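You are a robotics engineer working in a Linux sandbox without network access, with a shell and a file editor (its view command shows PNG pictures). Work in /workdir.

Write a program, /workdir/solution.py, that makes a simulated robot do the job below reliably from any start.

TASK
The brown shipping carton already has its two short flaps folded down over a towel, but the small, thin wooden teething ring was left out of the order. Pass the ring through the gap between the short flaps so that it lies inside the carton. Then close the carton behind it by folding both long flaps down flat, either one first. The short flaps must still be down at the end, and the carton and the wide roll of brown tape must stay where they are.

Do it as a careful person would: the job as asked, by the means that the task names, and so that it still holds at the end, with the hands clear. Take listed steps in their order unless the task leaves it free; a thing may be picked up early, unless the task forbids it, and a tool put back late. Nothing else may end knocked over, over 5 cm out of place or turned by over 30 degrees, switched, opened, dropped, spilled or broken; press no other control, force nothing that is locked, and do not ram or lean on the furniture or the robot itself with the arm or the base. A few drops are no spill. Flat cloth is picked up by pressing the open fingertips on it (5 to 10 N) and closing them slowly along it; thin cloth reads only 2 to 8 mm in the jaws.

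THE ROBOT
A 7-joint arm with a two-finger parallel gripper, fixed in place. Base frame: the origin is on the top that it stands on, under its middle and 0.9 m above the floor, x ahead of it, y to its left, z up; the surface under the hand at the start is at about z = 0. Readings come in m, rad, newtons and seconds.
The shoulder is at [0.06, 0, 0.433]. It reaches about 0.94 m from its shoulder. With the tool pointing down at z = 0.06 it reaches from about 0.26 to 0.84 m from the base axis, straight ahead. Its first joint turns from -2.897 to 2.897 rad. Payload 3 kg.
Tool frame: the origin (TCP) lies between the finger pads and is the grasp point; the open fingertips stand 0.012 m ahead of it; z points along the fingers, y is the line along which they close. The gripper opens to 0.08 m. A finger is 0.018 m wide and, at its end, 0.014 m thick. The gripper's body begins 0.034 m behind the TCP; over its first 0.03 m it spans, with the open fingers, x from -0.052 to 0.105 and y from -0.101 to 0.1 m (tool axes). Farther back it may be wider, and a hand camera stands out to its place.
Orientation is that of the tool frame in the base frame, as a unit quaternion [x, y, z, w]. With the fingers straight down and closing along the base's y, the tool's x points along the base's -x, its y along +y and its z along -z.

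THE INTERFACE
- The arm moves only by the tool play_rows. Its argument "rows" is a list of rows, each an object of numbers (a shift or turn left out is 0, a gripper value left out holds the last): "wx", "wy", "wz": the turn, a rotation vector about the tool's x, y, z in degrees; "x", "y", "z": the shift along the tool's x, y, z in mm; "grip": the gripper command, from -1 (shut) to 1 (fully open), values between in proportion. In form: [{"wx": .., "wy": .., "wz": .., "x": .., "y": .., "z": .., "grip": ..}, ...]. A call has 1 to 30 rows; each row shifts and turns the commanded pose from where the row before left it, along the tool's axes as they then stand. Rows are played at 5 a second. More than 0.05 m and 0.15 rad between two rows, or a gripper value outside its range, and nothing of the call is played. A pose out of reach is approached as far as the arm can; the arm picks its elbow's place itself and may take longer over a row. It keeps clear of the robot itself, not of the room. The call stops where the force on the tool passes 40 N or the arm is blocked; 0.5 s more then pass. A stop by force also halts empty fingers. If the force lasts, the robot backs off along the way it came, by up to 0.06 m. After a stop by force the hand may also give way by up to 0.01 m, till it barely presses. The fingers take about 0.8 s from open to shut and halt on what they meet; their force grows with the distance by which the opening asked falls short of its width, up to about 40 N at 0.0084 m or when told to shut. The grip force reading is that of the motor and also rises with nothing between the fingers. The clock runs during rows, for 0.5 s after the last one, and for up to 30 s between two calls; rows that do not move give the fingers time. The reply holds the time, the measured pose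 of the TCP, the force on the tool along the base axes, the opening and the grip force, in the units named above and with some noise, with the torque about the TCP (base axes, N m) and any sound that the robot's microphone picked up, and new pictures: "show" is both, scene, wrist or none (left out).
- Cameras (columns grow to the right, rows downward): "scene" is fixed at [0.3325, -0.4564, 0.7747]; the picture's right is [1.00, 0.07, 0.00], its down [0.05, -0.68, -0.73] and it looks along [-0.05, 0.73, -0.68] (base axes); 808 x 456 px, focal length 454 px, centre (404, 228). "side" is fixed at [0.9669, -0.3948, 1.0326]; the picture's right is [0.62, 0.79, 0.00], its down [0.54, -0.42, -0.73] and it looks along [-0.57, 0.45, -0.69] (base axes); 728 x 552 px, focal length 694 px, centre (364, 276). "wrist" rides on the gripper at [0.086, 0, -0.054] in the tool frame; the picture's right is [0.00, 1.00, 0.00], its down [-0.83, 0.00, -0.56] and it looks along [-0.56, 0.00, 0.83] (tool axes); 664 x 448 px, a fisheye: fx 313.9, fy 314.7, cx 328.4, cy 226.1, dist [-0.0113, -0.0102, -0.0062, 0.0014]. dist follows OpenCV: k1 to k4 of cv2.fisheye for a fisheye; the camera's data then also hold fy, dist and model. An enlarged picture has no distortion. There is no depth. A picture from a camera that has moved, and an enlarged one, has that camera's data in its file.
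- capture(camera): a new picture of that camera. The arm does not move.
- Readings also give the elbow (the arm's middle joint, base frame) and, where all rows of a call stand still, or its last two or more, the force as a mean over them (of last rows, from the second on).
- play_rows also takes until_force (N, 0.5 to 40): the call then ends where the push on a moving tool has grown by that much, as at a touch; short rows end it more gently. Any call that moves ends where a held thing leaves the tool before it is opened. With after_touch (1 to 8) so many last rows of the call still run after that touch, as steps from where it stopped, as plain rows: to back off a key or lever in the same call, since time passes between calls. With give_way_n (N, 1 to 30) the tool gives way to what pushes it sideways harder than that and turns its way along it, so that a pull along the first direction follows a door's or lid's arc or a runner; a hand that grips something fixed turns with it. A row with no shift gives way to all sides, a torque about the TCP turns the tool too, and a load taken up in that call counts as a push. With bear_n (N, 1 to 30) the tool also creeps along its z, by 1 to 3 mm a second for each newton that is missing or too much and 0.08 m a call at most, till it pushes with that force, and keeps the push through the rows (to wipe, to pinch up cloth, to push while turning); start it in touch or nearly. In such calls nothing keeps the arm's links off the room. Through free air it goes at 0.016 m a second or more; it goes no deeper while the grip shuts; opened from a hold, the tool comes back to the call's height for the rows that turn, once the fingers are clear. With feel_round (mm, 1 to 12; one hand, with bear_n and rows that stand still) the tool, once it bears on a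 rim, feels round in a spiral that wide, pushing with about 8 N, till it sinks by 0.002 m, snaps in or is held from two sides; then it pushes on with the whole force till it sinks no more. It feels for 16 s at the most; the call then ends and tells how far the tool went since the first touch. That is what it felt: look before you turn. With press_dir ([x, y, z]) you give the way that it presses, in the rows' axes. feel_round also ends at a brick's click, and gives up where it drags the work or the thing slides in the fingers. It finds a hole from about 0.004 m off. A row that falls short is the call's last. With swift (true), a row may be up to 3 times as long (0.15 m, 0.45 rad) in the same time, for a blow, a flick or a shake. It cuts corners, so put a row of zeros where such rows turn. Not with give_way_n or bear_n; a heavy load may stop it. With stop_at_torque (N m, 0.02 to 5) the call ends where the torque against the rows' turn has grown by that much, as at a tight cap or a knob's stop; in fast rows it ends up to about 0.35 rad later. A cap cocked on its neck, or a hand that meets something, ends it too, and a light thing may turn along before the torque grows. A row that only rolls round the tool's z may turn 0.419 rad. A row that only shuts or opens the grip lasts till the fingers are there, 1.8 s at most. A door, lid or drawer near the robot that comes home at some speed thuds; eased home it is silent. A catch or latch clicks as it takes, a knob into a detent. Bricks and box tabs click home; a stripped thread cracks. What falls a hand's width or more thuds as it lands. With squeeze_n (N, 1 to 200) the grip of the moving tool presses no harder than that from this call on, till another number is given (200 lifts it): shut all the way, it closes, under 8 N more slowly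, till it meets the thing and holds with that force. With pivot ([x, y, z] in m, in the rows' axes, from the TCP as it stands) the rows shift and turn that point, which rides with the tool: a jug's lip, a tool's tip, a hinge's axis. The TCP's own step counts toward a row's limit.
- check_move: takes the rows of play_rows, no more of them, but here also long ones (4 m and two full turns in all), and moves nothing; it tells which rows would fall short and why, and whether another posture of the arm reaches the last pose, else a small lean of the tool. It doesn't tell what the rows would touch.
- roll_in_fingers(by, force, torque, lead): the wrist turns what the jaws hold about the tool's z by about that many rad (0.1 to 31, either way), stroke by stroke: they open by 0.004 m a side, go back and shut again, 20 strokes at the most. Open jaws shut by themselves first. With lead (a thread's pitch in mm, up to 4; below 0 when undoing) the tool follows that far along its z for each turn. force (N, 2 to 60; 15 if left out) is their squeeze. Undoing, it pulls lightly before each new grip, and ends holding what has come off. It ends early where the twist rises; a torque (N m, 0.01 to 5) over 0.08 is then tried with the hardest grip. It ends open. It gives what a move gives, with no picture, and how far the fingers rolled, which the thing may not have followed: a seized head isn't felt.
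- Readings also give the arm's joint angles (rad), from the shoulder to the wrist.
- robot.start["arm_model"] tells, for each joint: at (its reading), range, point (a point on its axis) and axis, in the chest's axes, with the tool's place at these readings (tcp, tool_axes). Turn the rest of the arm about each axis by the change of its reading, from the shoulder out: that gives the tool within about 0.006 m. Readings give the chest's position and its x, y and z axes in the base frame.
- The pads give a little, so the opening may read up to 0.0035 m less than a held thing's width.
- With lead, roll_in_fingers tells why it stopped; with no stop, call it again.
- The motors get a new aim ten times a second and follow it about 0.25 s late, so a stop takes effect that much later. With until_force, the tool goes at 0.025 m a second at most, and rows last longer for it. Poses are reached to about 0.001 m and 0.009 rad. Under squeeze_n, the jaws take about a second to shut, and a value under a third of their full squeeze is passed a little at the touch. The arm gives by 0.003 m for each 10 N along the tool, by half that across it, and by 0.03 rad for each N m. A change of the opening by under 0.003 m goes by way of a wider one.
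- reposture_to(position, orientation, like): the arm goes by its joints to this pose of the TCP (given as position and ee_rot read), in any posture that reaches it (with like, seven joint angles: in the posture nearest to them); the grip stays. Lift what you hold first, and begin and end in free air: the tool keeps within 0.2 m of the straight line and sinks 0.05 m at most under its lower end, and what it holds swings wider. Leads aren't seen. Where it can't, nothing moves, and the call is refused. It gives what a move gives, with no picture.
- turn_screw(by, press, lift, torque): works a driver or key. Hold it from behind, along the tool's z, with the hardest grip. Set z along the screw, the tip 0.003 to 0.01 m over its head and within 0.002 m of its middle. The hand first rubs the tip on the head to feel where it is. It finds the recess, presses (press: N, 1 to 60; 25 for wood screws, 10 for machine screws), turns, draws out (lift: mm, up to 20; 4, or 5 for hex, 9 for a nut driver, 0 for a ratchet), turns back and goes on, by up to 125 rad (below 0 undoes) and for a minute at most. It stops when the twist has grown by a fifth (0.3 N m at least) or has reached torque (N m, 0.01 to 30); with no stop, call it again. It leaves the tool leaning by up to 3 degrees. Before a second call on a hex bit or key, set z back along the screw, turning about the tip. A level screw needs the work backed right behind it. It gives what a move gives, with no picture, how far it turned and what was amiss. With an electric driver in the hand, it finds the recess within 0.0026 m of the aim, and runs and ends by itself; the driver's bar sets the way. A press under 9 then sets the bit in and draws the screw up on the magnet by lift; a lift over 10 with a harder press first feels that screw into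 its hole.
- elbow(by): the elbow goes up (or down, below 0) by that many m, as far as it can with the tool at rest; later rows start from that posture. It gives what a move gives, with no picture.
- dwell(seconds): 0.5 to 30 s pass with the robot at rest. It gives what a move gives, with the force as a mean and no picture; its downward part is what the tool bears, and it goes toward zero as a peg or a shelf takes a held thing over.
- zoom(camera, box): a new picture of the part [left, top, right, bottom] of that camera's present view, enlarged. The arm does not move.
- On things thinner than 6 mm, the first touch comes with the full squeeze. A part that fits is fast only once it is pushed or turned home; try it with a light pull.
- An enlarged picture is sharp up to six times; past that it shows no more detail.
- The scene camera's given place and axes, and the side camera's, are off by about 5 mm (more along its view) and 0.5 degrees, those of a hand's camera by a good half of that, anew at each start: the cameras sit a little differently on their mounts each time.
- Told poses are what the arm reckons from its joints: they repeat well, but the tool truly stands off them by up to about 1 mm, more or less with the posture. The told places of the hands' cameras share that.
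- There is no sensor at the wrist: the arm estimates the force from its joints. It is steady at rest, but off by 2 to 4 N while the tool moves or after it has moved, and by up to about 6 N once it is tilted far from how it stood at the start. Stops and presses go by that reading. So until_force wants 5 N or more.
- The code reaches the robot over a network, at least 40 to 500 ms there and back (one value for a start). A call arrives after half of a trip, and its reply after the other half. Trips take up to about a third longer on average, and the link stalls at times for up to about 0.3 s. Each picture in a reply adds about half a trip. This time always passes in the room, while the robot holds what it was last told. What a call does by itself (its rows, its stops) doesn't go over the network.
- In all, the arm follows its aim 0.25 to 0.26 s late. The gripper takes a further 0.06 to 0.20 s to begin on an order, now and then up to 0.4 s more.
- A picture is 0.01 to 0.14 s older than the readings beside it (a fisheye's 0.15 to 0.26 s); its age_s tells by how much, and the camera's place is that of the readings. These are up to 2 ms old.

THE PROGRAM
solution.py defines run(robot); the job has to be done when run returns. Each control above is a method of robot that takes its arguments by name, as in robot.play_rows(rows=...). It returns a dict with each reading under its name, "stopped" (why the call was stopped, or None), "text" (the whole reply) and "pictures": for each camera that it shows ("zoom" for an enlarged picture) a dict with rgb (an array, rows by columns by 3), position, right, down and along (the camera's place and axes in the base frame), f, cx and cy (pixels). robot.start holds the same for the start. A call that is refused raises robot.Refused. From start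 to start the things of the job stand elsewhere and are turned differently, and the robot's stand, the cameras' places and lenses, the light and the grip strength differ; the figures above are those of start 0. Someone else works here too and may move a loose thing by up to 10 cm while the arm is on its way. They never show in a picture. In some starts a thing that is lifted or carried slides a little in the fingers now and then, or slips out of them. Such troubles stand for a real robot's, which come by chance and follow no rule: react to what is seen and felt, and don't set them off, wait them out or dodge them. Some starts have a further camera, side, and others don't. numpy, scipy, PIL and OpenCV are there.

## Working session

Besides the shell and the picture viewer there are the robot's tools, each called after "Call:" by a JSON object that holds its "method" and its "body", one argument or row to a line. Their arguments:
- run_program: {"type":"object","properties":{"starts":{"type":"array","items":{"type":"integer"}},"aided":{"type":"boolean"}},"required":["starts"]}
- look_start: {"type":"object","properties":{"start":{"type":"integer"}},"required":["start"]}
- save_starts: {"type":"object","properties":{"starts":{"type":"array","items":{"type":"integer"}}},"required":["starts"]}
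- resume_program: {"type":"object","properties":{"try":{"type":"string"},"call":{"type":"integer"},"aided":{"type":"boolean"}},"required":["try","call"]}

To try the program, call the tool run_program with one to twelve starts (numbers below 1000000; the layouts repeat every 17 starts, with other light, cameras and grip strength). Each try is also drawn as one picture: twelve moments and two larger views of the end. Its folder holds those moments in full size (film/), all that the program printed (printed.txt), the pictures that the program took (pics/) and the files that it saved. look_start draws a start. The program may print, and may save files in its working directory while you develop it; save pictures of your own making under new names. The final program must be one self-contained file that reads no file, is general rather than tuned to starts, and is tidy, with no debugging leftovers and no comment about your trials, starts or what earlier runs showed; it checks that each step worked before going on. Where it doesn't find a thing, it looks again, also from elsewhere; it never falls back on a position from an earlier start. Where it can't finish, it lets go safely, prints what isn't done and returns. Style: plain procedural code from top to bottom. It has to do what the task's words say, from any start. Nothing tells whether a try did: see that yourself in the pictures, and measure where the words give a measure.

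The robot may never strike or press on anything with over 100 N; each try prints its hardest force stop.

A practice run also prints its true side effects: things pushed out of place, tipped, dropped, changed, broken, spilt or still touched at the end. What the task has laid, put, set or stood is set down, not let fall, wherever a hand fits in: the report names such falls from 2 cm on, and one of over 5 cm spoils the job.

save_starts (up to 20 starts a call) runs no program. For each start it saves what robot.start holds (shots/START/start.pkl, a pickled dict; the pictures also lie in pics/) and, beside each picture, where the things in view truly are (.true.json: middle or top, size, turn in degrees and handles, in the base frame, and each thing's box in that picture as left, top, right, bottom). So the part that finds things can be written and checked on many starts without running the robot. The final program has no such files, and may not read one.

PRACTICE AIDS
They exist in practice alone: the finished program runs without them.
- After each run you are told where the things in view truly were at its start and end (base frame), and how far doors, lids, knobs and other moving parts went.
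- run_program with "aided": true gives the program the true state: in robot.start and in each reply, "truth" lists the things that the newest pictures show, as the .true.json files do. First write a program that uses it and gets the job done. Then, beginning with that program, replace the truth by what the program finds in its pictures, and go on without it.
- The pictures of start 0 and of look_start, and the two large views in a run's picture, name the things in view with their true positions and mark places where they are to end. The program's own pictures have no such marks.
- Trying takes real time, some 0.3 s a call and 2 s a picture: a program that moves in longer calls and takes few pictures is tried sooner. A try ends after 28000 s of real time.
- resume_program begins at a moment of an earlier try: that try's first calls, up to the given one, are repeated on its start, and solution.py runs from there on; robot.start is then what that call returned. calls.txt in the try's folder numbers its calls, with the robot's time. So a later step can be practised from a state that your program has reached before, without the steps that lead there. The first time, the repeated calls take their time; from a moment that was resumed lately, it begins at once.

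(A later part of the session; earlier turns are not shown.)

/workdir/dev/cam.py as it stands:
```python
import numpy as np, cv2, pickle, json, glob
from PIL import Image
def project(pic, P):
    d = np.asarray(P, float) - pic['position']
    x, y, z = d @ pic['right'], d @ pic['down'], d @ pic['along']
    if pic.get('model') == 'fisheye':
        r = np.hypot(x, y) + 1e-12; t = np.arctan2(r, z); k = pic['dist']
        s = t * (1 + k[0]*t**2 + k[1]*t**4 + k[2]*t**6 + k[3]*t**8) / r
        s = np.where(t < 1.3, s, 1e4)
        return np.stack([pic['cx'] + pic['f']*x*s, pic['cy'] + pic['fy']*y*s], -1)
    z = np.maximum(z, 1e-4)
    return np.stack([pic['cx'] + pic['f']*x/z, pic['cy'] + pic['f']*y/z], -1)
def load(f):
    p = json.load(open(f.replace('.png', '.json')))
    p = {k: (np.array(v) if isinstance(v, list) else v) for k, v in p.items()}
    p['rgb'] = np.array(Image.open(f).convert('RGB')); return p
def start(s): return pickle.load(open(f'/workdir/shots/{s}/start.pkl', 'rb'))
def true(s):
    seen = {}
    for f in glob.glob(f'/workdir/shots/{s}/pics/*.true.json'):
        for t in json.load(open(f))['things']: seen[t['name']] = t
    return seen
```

```bash
cd /workdir; for s in 1 4 7; do echo == $s; sed '/^out /,$d' runs/004_start$s/printed.txt | sed -E 's/ F \[[^]]*\]//; s/the commanded pose.*\|/|/; s/the force on the tool//' | cut -c1-230; done
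```

```text
== 1
survey t 4.4 p [0.6071, 0.4796, 0.3509] open 0.08 j [ 0.76  0.64 -0.05  1.35  0.04  1.15 -1.66] stop None | ring ([0.629, 0.291, 0.005], 0) [0.579, 0.508, 0.057]
above t 6.3 p [0.6285, 0.2903, 0.281] open 0.08 j [ 0.58  0.45 -0.12  1.86  0.07  0.84 -1.93] stop None | ring ([0.629, 0.291, 0.005], 0) [0.579, 0.508, 0.057]
grip t 7.7 p [0.6281, 0.2903, 0.2808] open 0.0363 j [ 0.58  0.45 -0.12  1.86  0.06  0.85 -1.92] stop None | ring None None
hover t 9.3 p [0.6475, 0.3085, 0.0908] open 0.0363 j [ 0.56  0.88 -0.08  1.68  0.11  0.59 -1.94] stop None | ring ([0.629, 0.291, 0.005], 0) [0.579, 0.508, 0.057]
low t 10.6 p [0.6479, 0.3089, 0.0403] open 0.0363 j [ 0.55  1.   -0.07  1.62  0.12  0.52 -1.94] stop stopped in row 2: the arm was blocked (forearm on something outside); | ring ([0.629, 0.291, 0.005], 0) [0.58, 0.51, 0.057]
lower t 11.9 p [0.6545, 0.3074, 0.0369] open 0.0363 j [ 0.54  1.01 -0.07  1.59  0.11  0.53 -1.94] stop stopped in row 4: the arm was blocked (forearm on something outside); | ring None None
touch t 18.8 p [0.6466, 0.3075, 0.0123] open 0.0363 j [ 0.54  1.06 -0.06  1.57  0.1   0.51 -1.93] stop stopped in row 30:  changed by as much as was asked; | ring None None
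grip t 20.2 p [0.6466, 0.3075, 0.0123] open 0.0112 j [ 0.54  1.06 -0.06  1.57  0.1   0.51 -1.93] stop None | ring ([0.63, 0.29, 0.005], 1) [0.579, 0.519, 0.057]
lift t 21.6 p [0.6464, 0.3082, 0.0795] open 0.0112 j [ 0.53  0.9  -0.05  1.67  0.08  0.58 -1.92] stop None | ring ([0.63, 0.291, 0.072], 1) [0.579, 0.519, 0.057]
carry t 25.5 p [0.5743, 0.5501, 0.2509] open 0.0112 j [ 0.83  0.85 -0.02  1.25  0.01  1.04 -1.54] stop None | ring ([0.557, 0.533, 0.244], 1) [0.579, 0.519, 0.057]
over gap t 27.1 p [0.5738, 0.551, 0.1508] open 0.0112 j [ 0.84  1.01 -0.03  1.22  0.03  0.9  -1.55] stop None | ring ([0.557, 0.534, 0.144], 1) [0.579, 0.519, 0.057]
in gap t 30.2 p [0.5725, 0.5496, 0.1051] open 0.0112 j [ 0.83  1.1  -0.02  1.18  0.03  0.86 -1.56] stop None | ring ([0.556, 0.532, 0.098], 1) [0.579, 0.519, 0.057]
down t 33.4 p [0.5597, 0.5384, 0.0852] open 0.0112 j [ 0.84  1.09 -0.02  1.28  0.02  0.78 -1.54] stop None | ring None None
down t 36.3 p [0.5609, 0.5379, 0.079] open 0.011 j [ 0.83  1.1  -0.01  1.26  0.02  0.78 -1.55] stop stopped in row 10:  changed by as much as was asked; | ring ([0.544, 0.521, 0.07], 1) [0.579, 0.519, 0.057]
grip t 37.8 p [0.5606, 0.5374, 0.0789] open 0.024 j [ 0.83  1.1  -0.01  1.27  0.02  0.77 -1.55] stop None | ring ([0.544, 0.521, 0.065], 0) [0.579, 0.519, 0.057]
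== 4
survey t 4.4 p [0.466, 0.3118, 0.3497] open 0.08 j [ 0.46 -0.    0.19  2.3  -0.    0.85 -1.7 ] stop None | ring ([0.45, 0.132, 0.005], 0) [0.438, 0.34, 0.057]
above t 6.0 p [0.4502, 0.1321, 0.2807] open 0.08 j [ 0.31 -0.14  0.01  2.68  0.02  0.6  -2.05] stop None | ring ([0.45, 0.132, 0.005], 0) [0.438, 0.34, 0.057]
grip t 7.3 p [0.4502, 0.1323, 0.2806] open 0.0357 j [ 0.31 -0.14  0.01  2.68  0.02  0.6  -2.04] stop None | ring None None
hover t 9.2 p [0.4699, 0.1414, 0.1555] open 0.0357 j [ 0.21  0.29  0.11  2.6   0.04  0.24 -2.08] stop stopped in row 5:  passed its limit at 61 N (the readings are from after the stop); | ring ([0.45, 0.132, 0.005], 0) [0.438, 0.3
low t 10.6 p [0.4678, 0.1467, 0.0305] open 0.0357 j [ 0.35  0.7  -0.02  2.45 -0.11 -0.   -1.92] stop None | ring ([0.45, 0.132, 0.005], 0) [0.437, 0.406, 0.097]
lower t 11.6 p [0.4681, 0.1502, 0.0174] open 0.0357 j [ 0.34  0.74 -0.01  2.42 -0.11 -0.02 -1.91] stop None | ring None None
touch t 14.1 p [0.4682, 0.1494, 0.0121] open 0.0357 j [ 0.33  0.76 -0.    2.42 -0.11 -0.03 -1.91] stop stopped in row 9:  changed by as much as was asked; | ring None None
grip t 15.2 p [0.4681, 0.1495, 0.0123] open 0.011 j [ 0.33  0.76 -0.    2.42 -0.11 -0.03 -1.91] stop None | ring ([0.452, 0.132, 0.005], 0) [0.443, 0.403, 0.103]
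lift t 16.6 p [0.4669, 0.1504, 0.0794] open 0.011 j [ 0.31  0.54  0.02  2.52 -0.13  0.08 -1.91] stop None | ring ([0.451, 0.133, 0.072], 0) [0.42, 0.442, 0.057]
carry t 20.1 p [0.4159, 0.4741, 0.2481] open 0.011 j [ 0.64  0.4   0.3   2.05 -0.18  0.72 -1.3 ] stop None | ring ([0.4, 0.457, 0.241], 1) [0.42, 0.442, 0.057]
over gap t 21.5 p [0.4139, 0.4737, 0.1509] open 0.011 j [ 0.68  0.6   0.24  2.04 -0.27  0.53 -1.24] stop None | ring ([0.398, 0.456, 0.144], 0) [0.42, 0.442, 0.057]
in gap t 24.5 p [0.4153, 0.4723, 0.1064] open 0.011 j [ 0.7   0.7   0.21  2.   -0.3   0.46 -1.23] stop None | ring ([0.4, 0.455, 0.099], 0) [0.42, 0.442, 0.057]
down t 26.9 p [0.4007, 0.46, 0.0856] open 0.011 j [ 0.74  0.72  0.17  2.06 -0.29  0.39 -1.22] stop None | ring None None
down t 29.6 p [0.4019, 0.4611, 0.0782] open 0.011 j [ 0.74  0.74  0.16  2.04 -0.3   0.39 -1.21] stop stopped in row 10:  changed by as much as was asked; | ring ([0.387, 0.444, 0.071], 0) [0.42, 0.442, 0.057]
grip t 31.1 p [0.4019, 0.4611, 0.0782] open 0.0238 j [ 0.74  0.74  0.16  2.04 -0.3   0.39 -1.21] stop None | ring ([0.385, 0.442, 0.065], 0) [0.418, 0.44, 0.057]
== 7
survey t 4.4 p [0.5125, 0.3359, 0.3497] open 0.08 j [ 0.55  0.14  0.09  2.11 -0.02  0.89 -1.71] stop None | ring ([0.549, 0.148, 0.005], 0) [0.484, 0.364, 0.057]
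above t 6.5 p [0.5482, 0.1471, 0.2799] open 0.08 j [ 0.33  0.12 -0.04  2.35  0.01  0.67 -2.07] stop None | ring ([0.549, 0.148, 0.005], 0) [0.484, 0.364, 0.057]
grip t 7.9 p [0.5481, 0.1475, 0.28] open 0.0359 j [ 0.33  0.12 -0.04  2.35  0.01  0.67 -2.07] stop None | ring None None
hover t 9.6 p [0.5675, 0.1665, 0.09] open 0.0359 j [ 0.35  0.63 -0.03  2.21  0.05  0.3  -2.07] stop None | ring ([0.549, 0.148, 0.005], 0) [0.484, 0.364, 0.057]
low t 10.9 p [0.5707, 0.1643, 0.0462] open 0.0359 j [ 0.34  0.76 -0.02  2.15  0.06  0.23 -2.09] stop stopped in row 2: the arm was blocked (forearm on something outside); | ring ([0.549, 0.148, 0.005], 0) [0.485, 0.365, 0.057]
lower t 12.0 p [0.575, 0.1617, 0.0461] open 0.0359 j [ 0.34  0.76 -0.02  2.14  0.05  0.23 -2.08] stop stopped in row 3: the arm was blocked (forearm on something outside); | ring None None
touch t 14.4 p [0.5783, 0.16, 0.0438] open 0.0359 j [ 0.33  0.77 -0.02  2.13  0.05  0.24 -2.08] stop stopped in row 9: the arm was blocked (forearm on something outside); | ring None None
grip t 15.7 p [0.5784, 0.1599, 0.0438] open 0.0 j [ 0.33  0.77 -0.02  2.13  0.05  0.24 -2.08] stop None | ring ([0.549, 0.148, 0.005], 0) [0.485, 0.368, 0.057]
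lift t 16.8 p [0.5654, 0.1656, 0.079] open 0.0 j [ 0.34  0.66 -0.02  2.21  0.04  0.27 -2.06] stop None | ring ([0.549, 0.148, 0.005], 0) [0.485, 0.368, 0.057]
carry t 20.1 p [0.4801, 0.399, 0.2512] open 0.0 j [ 0.65  0.35  0.11  2.11 -0.05  0.69 -1.57] stop None | ring ([0.549, 0.148, 0.005], 0) [0.485, 0.368, 0.057]
over gap t 21.8 p [0.4794, 0.3989, 0.1508] open 0.0 j [ 0.69  0.56  0.07  2.09 -0.07  0.5  -1.55] stop None | ring ([0.549, 0.148, 0.005], 0) [0.485, 0.368, 0.057]
lost t 26.2 p [0.4785, 0.3988, 0.3302] open 0.0 j [ 0.64  0.21  0.13  2.08 -0.03  0.86 -1.57] stop None | ring ([0.549, 0.148, 0.005], 0) [0.485, 0.368, 0.057]
above t 28.7 p [0.5504, 0.1482, 0.2797] open 0.0 j [ 0.34  0.12 -0.04  2.35  0.    0.67 -2.07] stop None | ring ([0.549, 0.148, 0.005], 0) [0.485, 0.368, 0.057]
grip t 30.1 p [0.5504, 0.1482, 0.2796] open 0.036 j [ 0.34  0.12 -0.04  2.35  0.    0.67 -2.07] stop None | ring None None
hover t 31.7 p [0.5664, 0.1655, 0.0903] open 0.036 j [ 0.35  0.63 -0.03  2.21  0.05  0.3  -2.08] stop None | ring ([0.549, 0.148, 0.005], 0) [0.485, 0.368, 0.057]
low t 33.1 p [0.5678, 0.1643, 0.04] open 0.036 j [ 0.35  0.77 -0.03  2.14  0.09  0.23 -2.11] stop stopped in row 2: the arm was blocked (forearm on something outside); | ring ([0.549, 0.148, 0.005], 0) [0.485, 0.369, 0.057]
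lower t 34.6 p [0.5663, 0.1652, 0.0173] open 0.036 j [ 0.35  0.83 -0.02  2.11  0.08  0.2  -2.1 ] stop None | ring None None
touch t 36.9 p [0.5671, 0.1659, 0.0117] open 0.0359 j [ 0.35  0.85 -0.02  2.1   0.08  0.2  -2.1 ] stop stopped in row 8:  changed by as much as was asked; | ring None None
grip t 38.1 p [0.5672, 0.166, 0.0117] open 0.0111 j [ 0.35  0.85 -0.02  2.1   0.08  0.2  -2.1 ] stop None | ring ([0.55, 0.149, 0.005], 0) [0.482, 0.38, 0.057]
lift t 39.6 p [0.5659, 0.1655, 0.0802] open 0.0111 j [ 0.35  0.66 -0.03  2.2   0.06  0.28 -2.08] stop None | ring ([0.549, 0.149, 0.073], 0) [0.482, 0.38, 0.057]
carry t 42.8 p [0.4773, 0.4116, 0.2501] open 0.0111 j [ 0.72  0.36  0.06  2.09 -0.04  0.69 -1.55] stop None | ring ([0.46, 0.395, 0.243], 1) [0.482, 0.38, 0.057]
over gap t 44.5 p [0.4754, 0.4115, 0.1499] open 0.0111 j [ 0.72  0.57  0.06  2.07 -0.07  0.5  -1.52] stop None | ring ([0.458, 0.395, 0.143], 0) [0.482, 0.38, 0.057]
in gap t 47.4 p [0.4766, 0.4106, 0.1056] open 0.0111 j [ 0.72  0.68  0.06  2.03 -0.09  0.44 -1.51] stop None | ring ([0.459, 0.394, 0.099], 0) [0.482, 0.38, 0.057]
down t 49.9 p [0.4638, 0.3977, 0.0863] open 0.0111 j [ 0.73  0.7   0.04  2.08 -0.05  0.37 -1.55] stop None | ring None None
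down t 53.0 p [0.4629, 0.3985, 0.0783] open 0.0111 j [ 0.74  0.72  0.03  2.08 -0.06  0.35 -1.53] stop stopped in row 11:  changed by as much as was asked; | ring ([0.446, 0.381, 0.071], 0) [0.483, 0.38, 0.057]
grip t 54.1 p [0.4629, 0.3985, 0.0787] open 0.0241 j [ 0.74  0.71  0.03  2.08 -0.06  0.34 -1.53] stop None | ring ([0.446, 0.382, 0.065], 0) [0.482, 0.38, 0.057]
```

View /workdir/runs/004_start4/film.png

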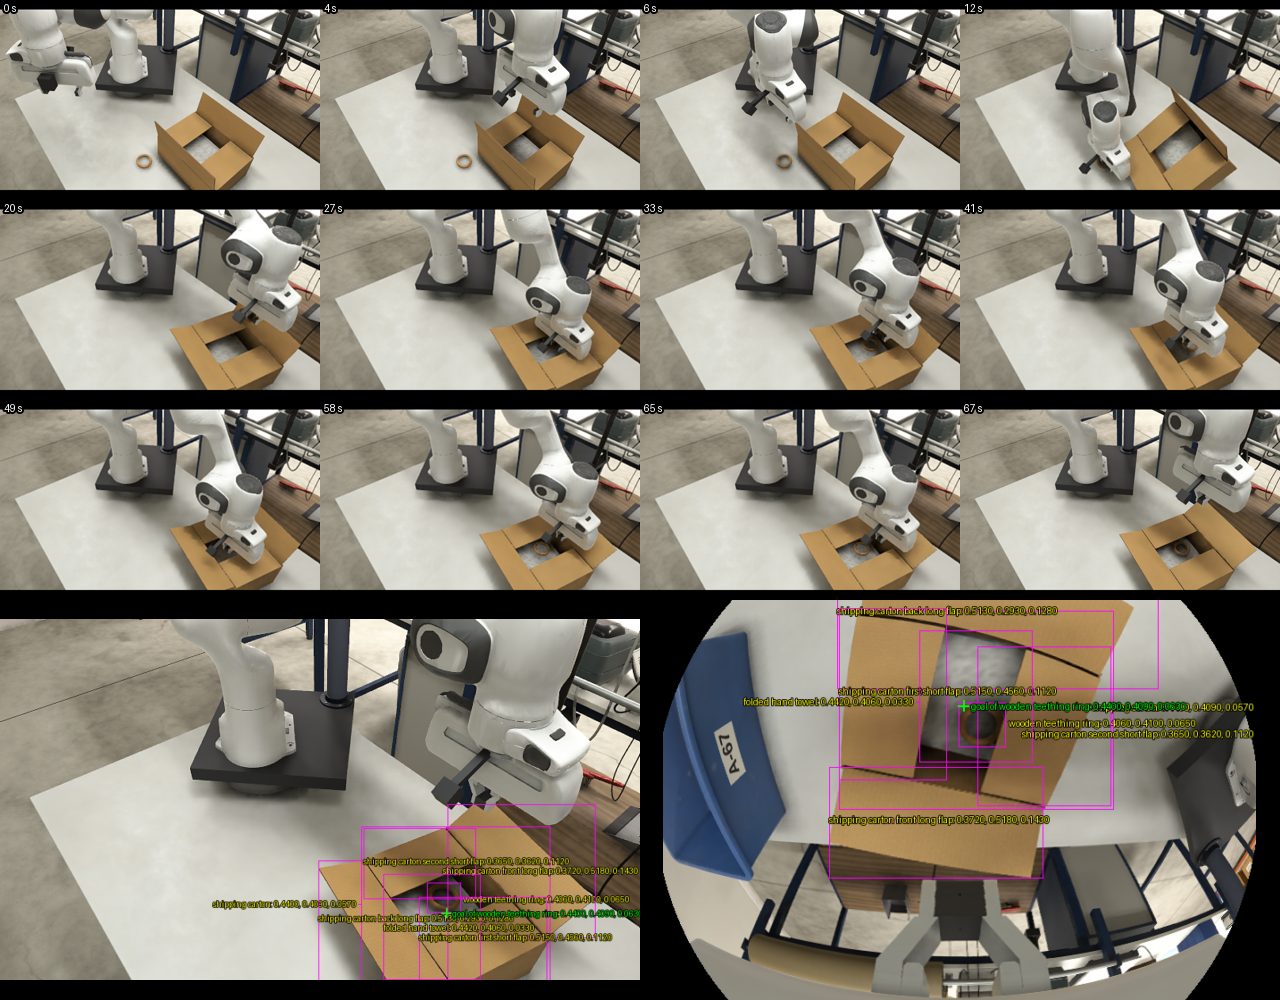

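```bash
cd /workdir; for s in 5; do echo == $s; sed '/^out /,$d' runs/004_start$s/printed.txt | sed -E 's/ F \[[^]]*\]//; s/the commanded pose.*\|/|/; s/the force on the tool//' | cut -c1-200; done; for s in 2 3 6 8; do grep -E '^(touch|lift|carry|over)' runs/004_start$s/printed.txt | sed -E 's/ F \[[^]]*\]//; s/stop .*\|/|/' | cut -c1-200; done; python3 -c "
import pickle,numpy as np
np.set_printoptions(precision=4,suppress=True)
for s in (3,5):
    m=pickle.load(open(f'shots/{s}/start.pkl','rb'))['arm_model']; print(m)
"
```

```text
== 5
survey t 4.5 p [0.3454, 0.2185, 0.3489] open 0.08 j [ 1.03 -0.5  -0.4   2.77 -0.25  0.85 -1.52] stop None | ring ([0.355, -0.028, 0.005], 0) [0.317, 0.247, 0.057]
above t 7.0 p [0.3523, -0.0283, 0.2817] open 0.08 j [ 0.51 -0.67 -0.79  3.   -0.68  0.78 -1.99] stop None | ring ([0.355, -0.028, 0.005], 0) [0.317, 0.247, 0.057]
grip t 9.0 p [0.3525, -0.0283, 0.2817] open 0.0364 j [ 0.51 -0.67 -0.78  3.   -0.68  0.78 -1.98] stop None | ring None None
hover t 12.3 p [0.3728, -0.0103, 0.0904] open 0.0364 j [ 0.18  0.45  0.06  2.7   1.47 -0.03 -3.59] stop None | ring ([0.355, -0.028, 0.005], 0) [0.317, 0.247, 0.057]
low t 15.0 p [0.3766, -0.0165, 0.0485] open 0.0364 j [-0.35  0.69  0.47  2.65  1.17 -0.32 -3.46] stop stopped in row 2: the arm was blocked (hand on something outside); | ring ([0.355, -0.028, 0.005],
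lower t 17.5 p [0.3831, -0.0192, 0.0468] open 0.0364 j [-0.35  0.69  0.46  2.65  1.1  -0.33 -3.41] stop stopped in row 4: the arm was blocked (hand on something outside); | ring None None
touch t 27.4 p [0.3746, -0.011, 0.0125] open 0.0364 j [-0.32  0.81  0.39  2.66  0.8  -0.39 -3.15] stop stopped in row 11:  changed by as much as was asked; | ring None None
grip t 28.8 p [0.3747, -0.011, 0.0124] open 0.0111 j [-0.31  0.81  0.39  2.66  0.8  -0.39 -3.15] stop None | ring ([0.358, -0.028, 0.005], 0) [0.317, 0.247, 0.057]
lift t 30.6 p [0.3731, -0.0095, 0.0798] open 0.0111 j [-0.16  0.5   0.32  2.78  0.91 -0.19 -3.13] stop None | ring ([0.356, -0.026, 0.072], 0) [0.317, 0.247, 0.057]
carry t 34.4 p [0.3099, 0.2773, 0.249] open 0.011 j [ 1.01 -0.15 -0.19  2.81 -0.07  0.48 -1.48] stop None | ring ([0.293, 0.261, 0.242], 0) [0.317, 0.247, 0.057]
over gap t 36.1 p [0.3117, 0.278, 0.1498] open 0.011 j [ 0.98  0.22 -0.11  2.78  0.15  0.15 -1.62] stop None | ring ([0.295, 0.261, 0.142], 0) [0.317, 0.247, 0.057]
in gap t 39.2 p [0.3118, 0.2782, 0.1063] open 0.011 j [ 0.89  0.39 -0.01  2.73  0.18  0.02 -1.66] stop None | ring ([0.295, 0.262, 0.099], 0) [0.317, 0.247, 0.057]
down t 41.9 p [0.2987, 0.2659, 0.0856] open 0.011 j [ 0.86  0.45  0.02  2.75  0.18 -0.06 -1.66] stop None | ring None None
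down t 44.6 p [0.2984, 0.2658, 0.0788] open 0.011 j [ 0.84  0.48  0.04  2.74  0.18 -0.08 -1.66] stop stopped in row 9:  changed by as much as was asked; | ring ([0.282, 0.249, 0.071], 0) [0.317, 0.247
grip t 46.1 p [0.2983, 0.2657, 0.0788] open 0.024 j [ 0.85  0.48  0.03  2.74  0.18 -0.08 -1.66] stop None | ring ([0.282, 0.249, 0.065], 0) [0.317, 0.247, 0.057]
touch t 13.8 p [0.2755, 0.3133, 0.0123] open 0.0363 j [ 0.96  0.74  0.06  2.56  0.29 -0.16 -1.63] | ring None None
lift t 16.6 p [0.2739, 0.3131, 0.0797] open 0.0109 j [ 1.03  0.49  0.01  2.68  0.29 -0.03 -1.6 ] | ring ([0.258, 0.296, 0.069], 6) [0.239, 0.522, 0.057]
carry t 19.8 p [0.2332, 0.5528, 0.2524] open 0.0109 j [ 1.36  0.34 -0.1   2.12  0.06  0.68 -1.13] | ring ([0.217, 0.536, 0.24], 9) [0.239, 0.522, 0.057]
over gap t 21.5 p [0.2339, 0.5531, 0.1495] open 0.0109 j [ 1.35  0.56 -0.08  2.09  0.11  0.49 -1.16] | ring ([0.218, 0.537, 0.136], 13) [0.239, 0.522, 0.057]
touch t 13.8 p [0.4976, 0.2756, 0.0127] open 0.0358 j [ 0.48  0.83  0.04  2.15 -0.23  0.16 -1.62] | ring None None
lift t 16.6 p [0.4973, 0.2757, 0.0803] open 0.0108 j [ 0.43  0.64  0.1   2.25 -0.22  0.27 -1.63] | ring ([0.481, 0.258, 0.073], 0) [0.466, 0.467, 0.057]
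carry t 19.5 p [0.4598, 0.4975, 0.25] open 0.0106 j [ 0.63  0.51  0.28  1.87 -0.2   0.78 -1.34] | ring ([0.444, 0.48, 0.24], 3) [0.466, 0.467, 0.057]
over gap t 21.2 p [0.461, 0.4976, 0.1509] open 0.0106 j [ 0.66  0.7   0.24  1.84 -0.27  0.62 -1.29] | ring ([0.445, 0.48, 0.141], 3) [0.466, 0.467, 0.057]
touch t 17.8 p [0.7099, 0.0566, 0.0133] open 0.0365 j [ 0.06  1.03  0.03  1.63 -0.06  0.47 -2.23] | ring None None
lift t 21.0 p [0.7088, 0.0554, 0.08] open 0.0112 j [ 0.04  0.87  0.04  1.73 -0.06  0.55 -2.23] | ring ([0.691, 0.039, 0.072], 1) [0.499, 0.429, 0.057]
carry t 25.4 p [0.4939, 0.46, 0.25] open 0.0111 j [ 0.61  0.48  0.22  1.9  -0.15  0.77 -1.45] | ring ([0.477, 0.444, 0.241], 2) [0.499, 0.429, 0.057]
over gap t 27.4 p [0.4919, 0.4599, 0.1506] open 0.0111 j [ 0.63  0.68  0.19  1.88 -0.21  0.61 -1.41] | ring ([0.475, 0.444, 0.141], 1) [0.499, 0.429, 0.057]
touch t 14.7 p [0.644, 0.1857, 0.0126] open 0.0362 j [ 0.16  0.97  0.13  1.79 -0.28  0.39 -1.86] | ring None None
lift t 17.3 p [0.6429, 0.1848, 0.0793] open 0.0111 j [ 0.13  0.8   0.17  1.9  -0.27  0.47 -1.87] | ring ([0.626, 0.168, 0.072], 0) [0.471, 0.542, 0.057]
carry t 21.2 p [0.4638, 0.573, 0.2519] open 0.0111 j [ 0.65  0.7   0.37  1.57 -0.29  0.92 -1.24] | ring ([0.447, 0.556, 0.244], 1) [0.471, 0.542, 0.057]
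over gap t 23.0 p [0.4658, 0.5718, 0.1498] open 0.0111 j [ 0.69  0.88  0.32  1.54 -0.35  0.78 -1.2 ] | ring ([0.449, 0.555, 0.142], 0) [0.471, 0.542, 0.057]
{'at': [0.18326, -0.30334, 0.02775, 2.53404, 0.0103, 0.90949, 0.20036], 'range': [[-2.86234, 2.86234], [-1.72788, 1.72788], [-2.86234, 2.86234], [0.10472, 3.03687], [-2.86234, 2.86234], [-0.57596, 3.12414], [-3.64774, 2.07694]], 'point': [[0.06, 0.0, 0.0], [0.06, 0.0, 0.0], [-0.0328, -0.0172, 0.3016], [0.0441, -0.0006, 0.3262], [0.3906, 0.0717, 0.156], [0.3906, 0.0717, 0.156], [0.4769, 0.0896, 0.0491]], 'axis': [[0.0, 0.0, 1.0], [-0.1823, 0.9832, 0.0], [-0.2938, -0.0545, 0.9543], [-0.2083, 0.978, -0.0083], [0.7737, 0.1596, -0.6131], [-0.2022, 0.9793, -0.0002], [0.0015, 0.0001, -1.0]], 'slides': [False, False, False, False, False, False, False], 'tcp': [0.4771, 0.0896, -0.0509], 'tool_axes': [[-1.0, -0.0032, -0.0015], [-0.0032, 1.0, 0.0001], [0.0015, 0.0001, -1.0]]}
{'at': [0.95068, -0.09477, 0.06475, 2.19562, 0.00733, 1.04074, 1.01177], 'range': [[-2.86234, 2.86234], [-1.72788, 1.72788], [-2.86234, 2.86234], [0.10472, 3.03687], [-2.86234, 2.86234], [-0.57596, 3.12414], [-3.64774, 2.07694]], 'point': [[0.06, 0.0, 0.0], [0.06, 0.0, 0.0], [0.0426, -0.0243, 0.3146], [0.0859, 0.0455, 0.3224], [0.2833, 0.362, 0.1994], [0.2833, 0.362, 0.1994], [0.3299, 0.4365, 0.0923]], 'axis': [[0.0, 0.0, 1.0], [-0.8138, 0.5811, 0.0], [-0.055, -0.077, 0.9955], [-0.8496, 0.5274, -0.0061], [0.4576, 0.7313, -0.5058], [-0.8477, 0.5305, 0.0001], [-0.0003, -0.0002, -1.0]], 'slides': [False, False, False, False, False, False, False], 'tcp': [0.3299, 0.4365, -0.0077], 'tool_axes': [[-1.0, 0.0002, 0.0003], [0.0002, 1.0, -0.0002], [-0.0003, -0.0002, -1.0]]}
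```

```bash
cd /workdir/dev; cat > kin.py <<'EOF'
import numpy as np, pickle
from scipy.spatial.transform import Rotation as Rot
np.set_printoptions(precision=2, suppress=True, linewidth=160)
def fk(m, q):
    q = np.atleast_2d(q); n = len(q)
    R = np.tile(np.eye(3), (n, 1, 1)); t = np.tile([0, 0, 0.433], (n, 1))
    pts, axes = [], []
    for i in range(7):
        a, p = np.array(m['axis'][i]), np.array(m['point'][i]); a = a/np.linalg.norm(a)
        pts.append(R @ p + t); axes.append(R @ a)
        Q = Rot.from_rotvec(np.outer(q[:, i] - m['at'][i], a)).as_matrix()
        t = t + (R @ (p - Q @ p)[..., None])[..., 0]; R = R @ Q
    return R @ np.array(m['tcp']) + t, R @ np.array(m['tool_axes']).T, np.stack(pts, 1), np.stack(axes, 1)
def jac(m, q):
    p, R, pts, axes = fk(m, q)
    return p, R, np.concatenate([np.cross(axes, p[:, None] - pts), axes], 2).transpose(0, 2, 1)
if __name__ == '__main__':
    import sys
    from scipy.optimize import minimize
    data = []
    for s in range(1, 9):
        st = pickle.load(open(f'../shots/{s}/start.pkl', 'rb')); m = st['arm_model']
        L = pickle.load(open(f'../runs/004_start{s}/log.pkl', 'rb'))
        prev = ('start', st)
        for tag, r in L[:9]:
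            if not r['stopped'] and not prev[1]['stopped'] and tag in ('survey', 'above', 'hover', 'low', 'lift', 'over gap'): data.append((s, tag, prev[1], r))
            prev = (tag, r)
    m = st['arm_model']
    q0 = np.array([d[2]['joint angles'] for d in data]); q1 = np.array([d[3]['joint angles'] for d in data])
    p0, R0, _, _ = fk(m, q0); p1, R1, P1, A1 = fk(m, q1)
    print('fk err', np.abs(p1 - np.array([d[3]['position'] for d in data])).max())
    w = Rot.from_matrix(R1 @ R0.transpose(0, 2, 1)).as_rotvec()
    steps = np.maximum(np.linalg.norm(p1 - p0, axis=1)/0.04, np.linalg.norm(w, axis=1)/0.13)
    def sim(W, k, rest, N=30):
        q = q0.copy()
        for i in range(N + 2):
            f = min(1, (i + 1)/N)
            pt = p0 + (p1 - p0)*f; Rt = Rot.from_rotvec(w*f).as_matrix() @ R0
            p, R, J = jac(m, q)
            e = np.concatenate([pt - p, Rot.from_matrix(Rt @ R.transpose(0, 2, 1)).as_rotvec()], 1)
            Jw = J*W
            Ji = W[:, None]*(Jw.transpose(0, 2, 1) @ np.linalg.inv(Jw @ Jw.transpose(0, 2, 1) + 1e-5*np.eye(6)))
            z = (k*(rest - q))*(steps/N)[:, None]
            q = q + (Ji @ (e[..., None] - J @ z[..., None]))[..., 0] + z
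        return q
    def rep(q):
        _, _, P, A = fk(m, q)
        ang = np.degrees(np.arccos(np.clip((A[:, 5]*A1[:, 5]).sum(1), -1, 1)))
        for d, a, b, c, e in zip(data, q0, q1, q, ang):
            if e > 4: print(d[0], d[1], a, b, c, round(e))
        print('n', len(data), 'rms', np.sqrt(((q - q1)**2).mean()), 'wrist deg rms', np.sqrt((ang**2).mean()))
    rep(sim(np.ones(7), 0, np.zeros(7)))
    from scipy.optimize import least_squares
    x0 = np.concatenate([np.zeros(7), np.full(7, 0.01), [0, 0, 0, 2, 0, 0.8, -0.8]])
    f = lambda x: np.concatenate([(sim(np.exp(x[:7]), x[7:14], x[14:]) - q1).ravel(), 0.03*(x - x0)])
    r = least_squares(f, x0, loss='soft_l1', f_scale=0.03, max_nfev=30)
    print(np.exp(r.x[:7]), r.x[7:14]*10, r.x[14:]); rep(sim(np.exp(r.x[:7]), r.x[7:14], r.x[14:]))
EOF
python3 kin.py
```

```text
fk err 0.001488012014182534
5 hover [ 0.51 -0.67 -0.79  3.   -0.68  0.78 -1.99] [ 0.18  0.45  0.07  2.69  1.47 -0.03 -3.59] [-0.06  0.45  0.27  2.75  1.18 -0.13 -3.36] 13
n 43 rms 0.031102597041094353 wrist deg rms 2.1148015931753723
[0.98 1.   0.98 0.51 1.09 1.15 0.96] [ 0.09 -0.94 -0.18 -1.23  0.32  2.33  0.08] [-0.06  0.32  0.27  2.25  0.18  0.4  -0.76]
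n 43 rms 0.00824259918020211 wrist deg rms 0.4467749057944323
```

```bash
cd /workdir/dev; cat > feat.py <<'EOF'
from cam import *
def balanced(rgb):
    im = cv2.GaussianBlur(rgb.astype(np.float32), (0, 0), 0.7)
    px = im[::4, ::4].reshape(-1, 3)
    px = px[(px.min(1) > 0.68 * px.max(1)) & (px.max(1) < 250) & (px.min(1) > 40)]
    px = px[px.sum(1) >= np.percentile(px.sum(1), 50)]
    white = np.median(px, 0)
    return im * (200 / white), white
rows=[]
for s in (1,2,4,5,6,8):
    L=pickle.load(open(f'../runs/004_start{s}/log.pkl','rb'))
    r=dict(L[::-1])['survey']
    p=r['pictures']['wrist']
    im,w=balanced(p['rgb']); print(s,w)
    d=im[...,0]-im[...,2]; n=d/(im[...,0]+im[...,2]+30)
    c=lambda a:cv2.applyColorMap(np.clip(a,0,255).astype(np.uint8),cv2.COLORMAP_TURBO)[...,::-1]
    rows.append(np.vstack([p['rgb'],c(d*255/160),c(n*255/0.6)]))
Image.fromarray(np.hstack(rows)).resize((1992,672)).save('/tmp/a.png')
EOF
python3 feat.py
```

```text
1 [171.65598 176.78452 175.9436 ]
2 [210.2247  210.20868 205.1446 ]
4 [193.2573  186.20059 174.07095]
5 [196.87048 201.7794  196.9154 ]
6 [209.2154  212.26524 217.20822]
8 [194.85138 178.83734 164.13037]
```

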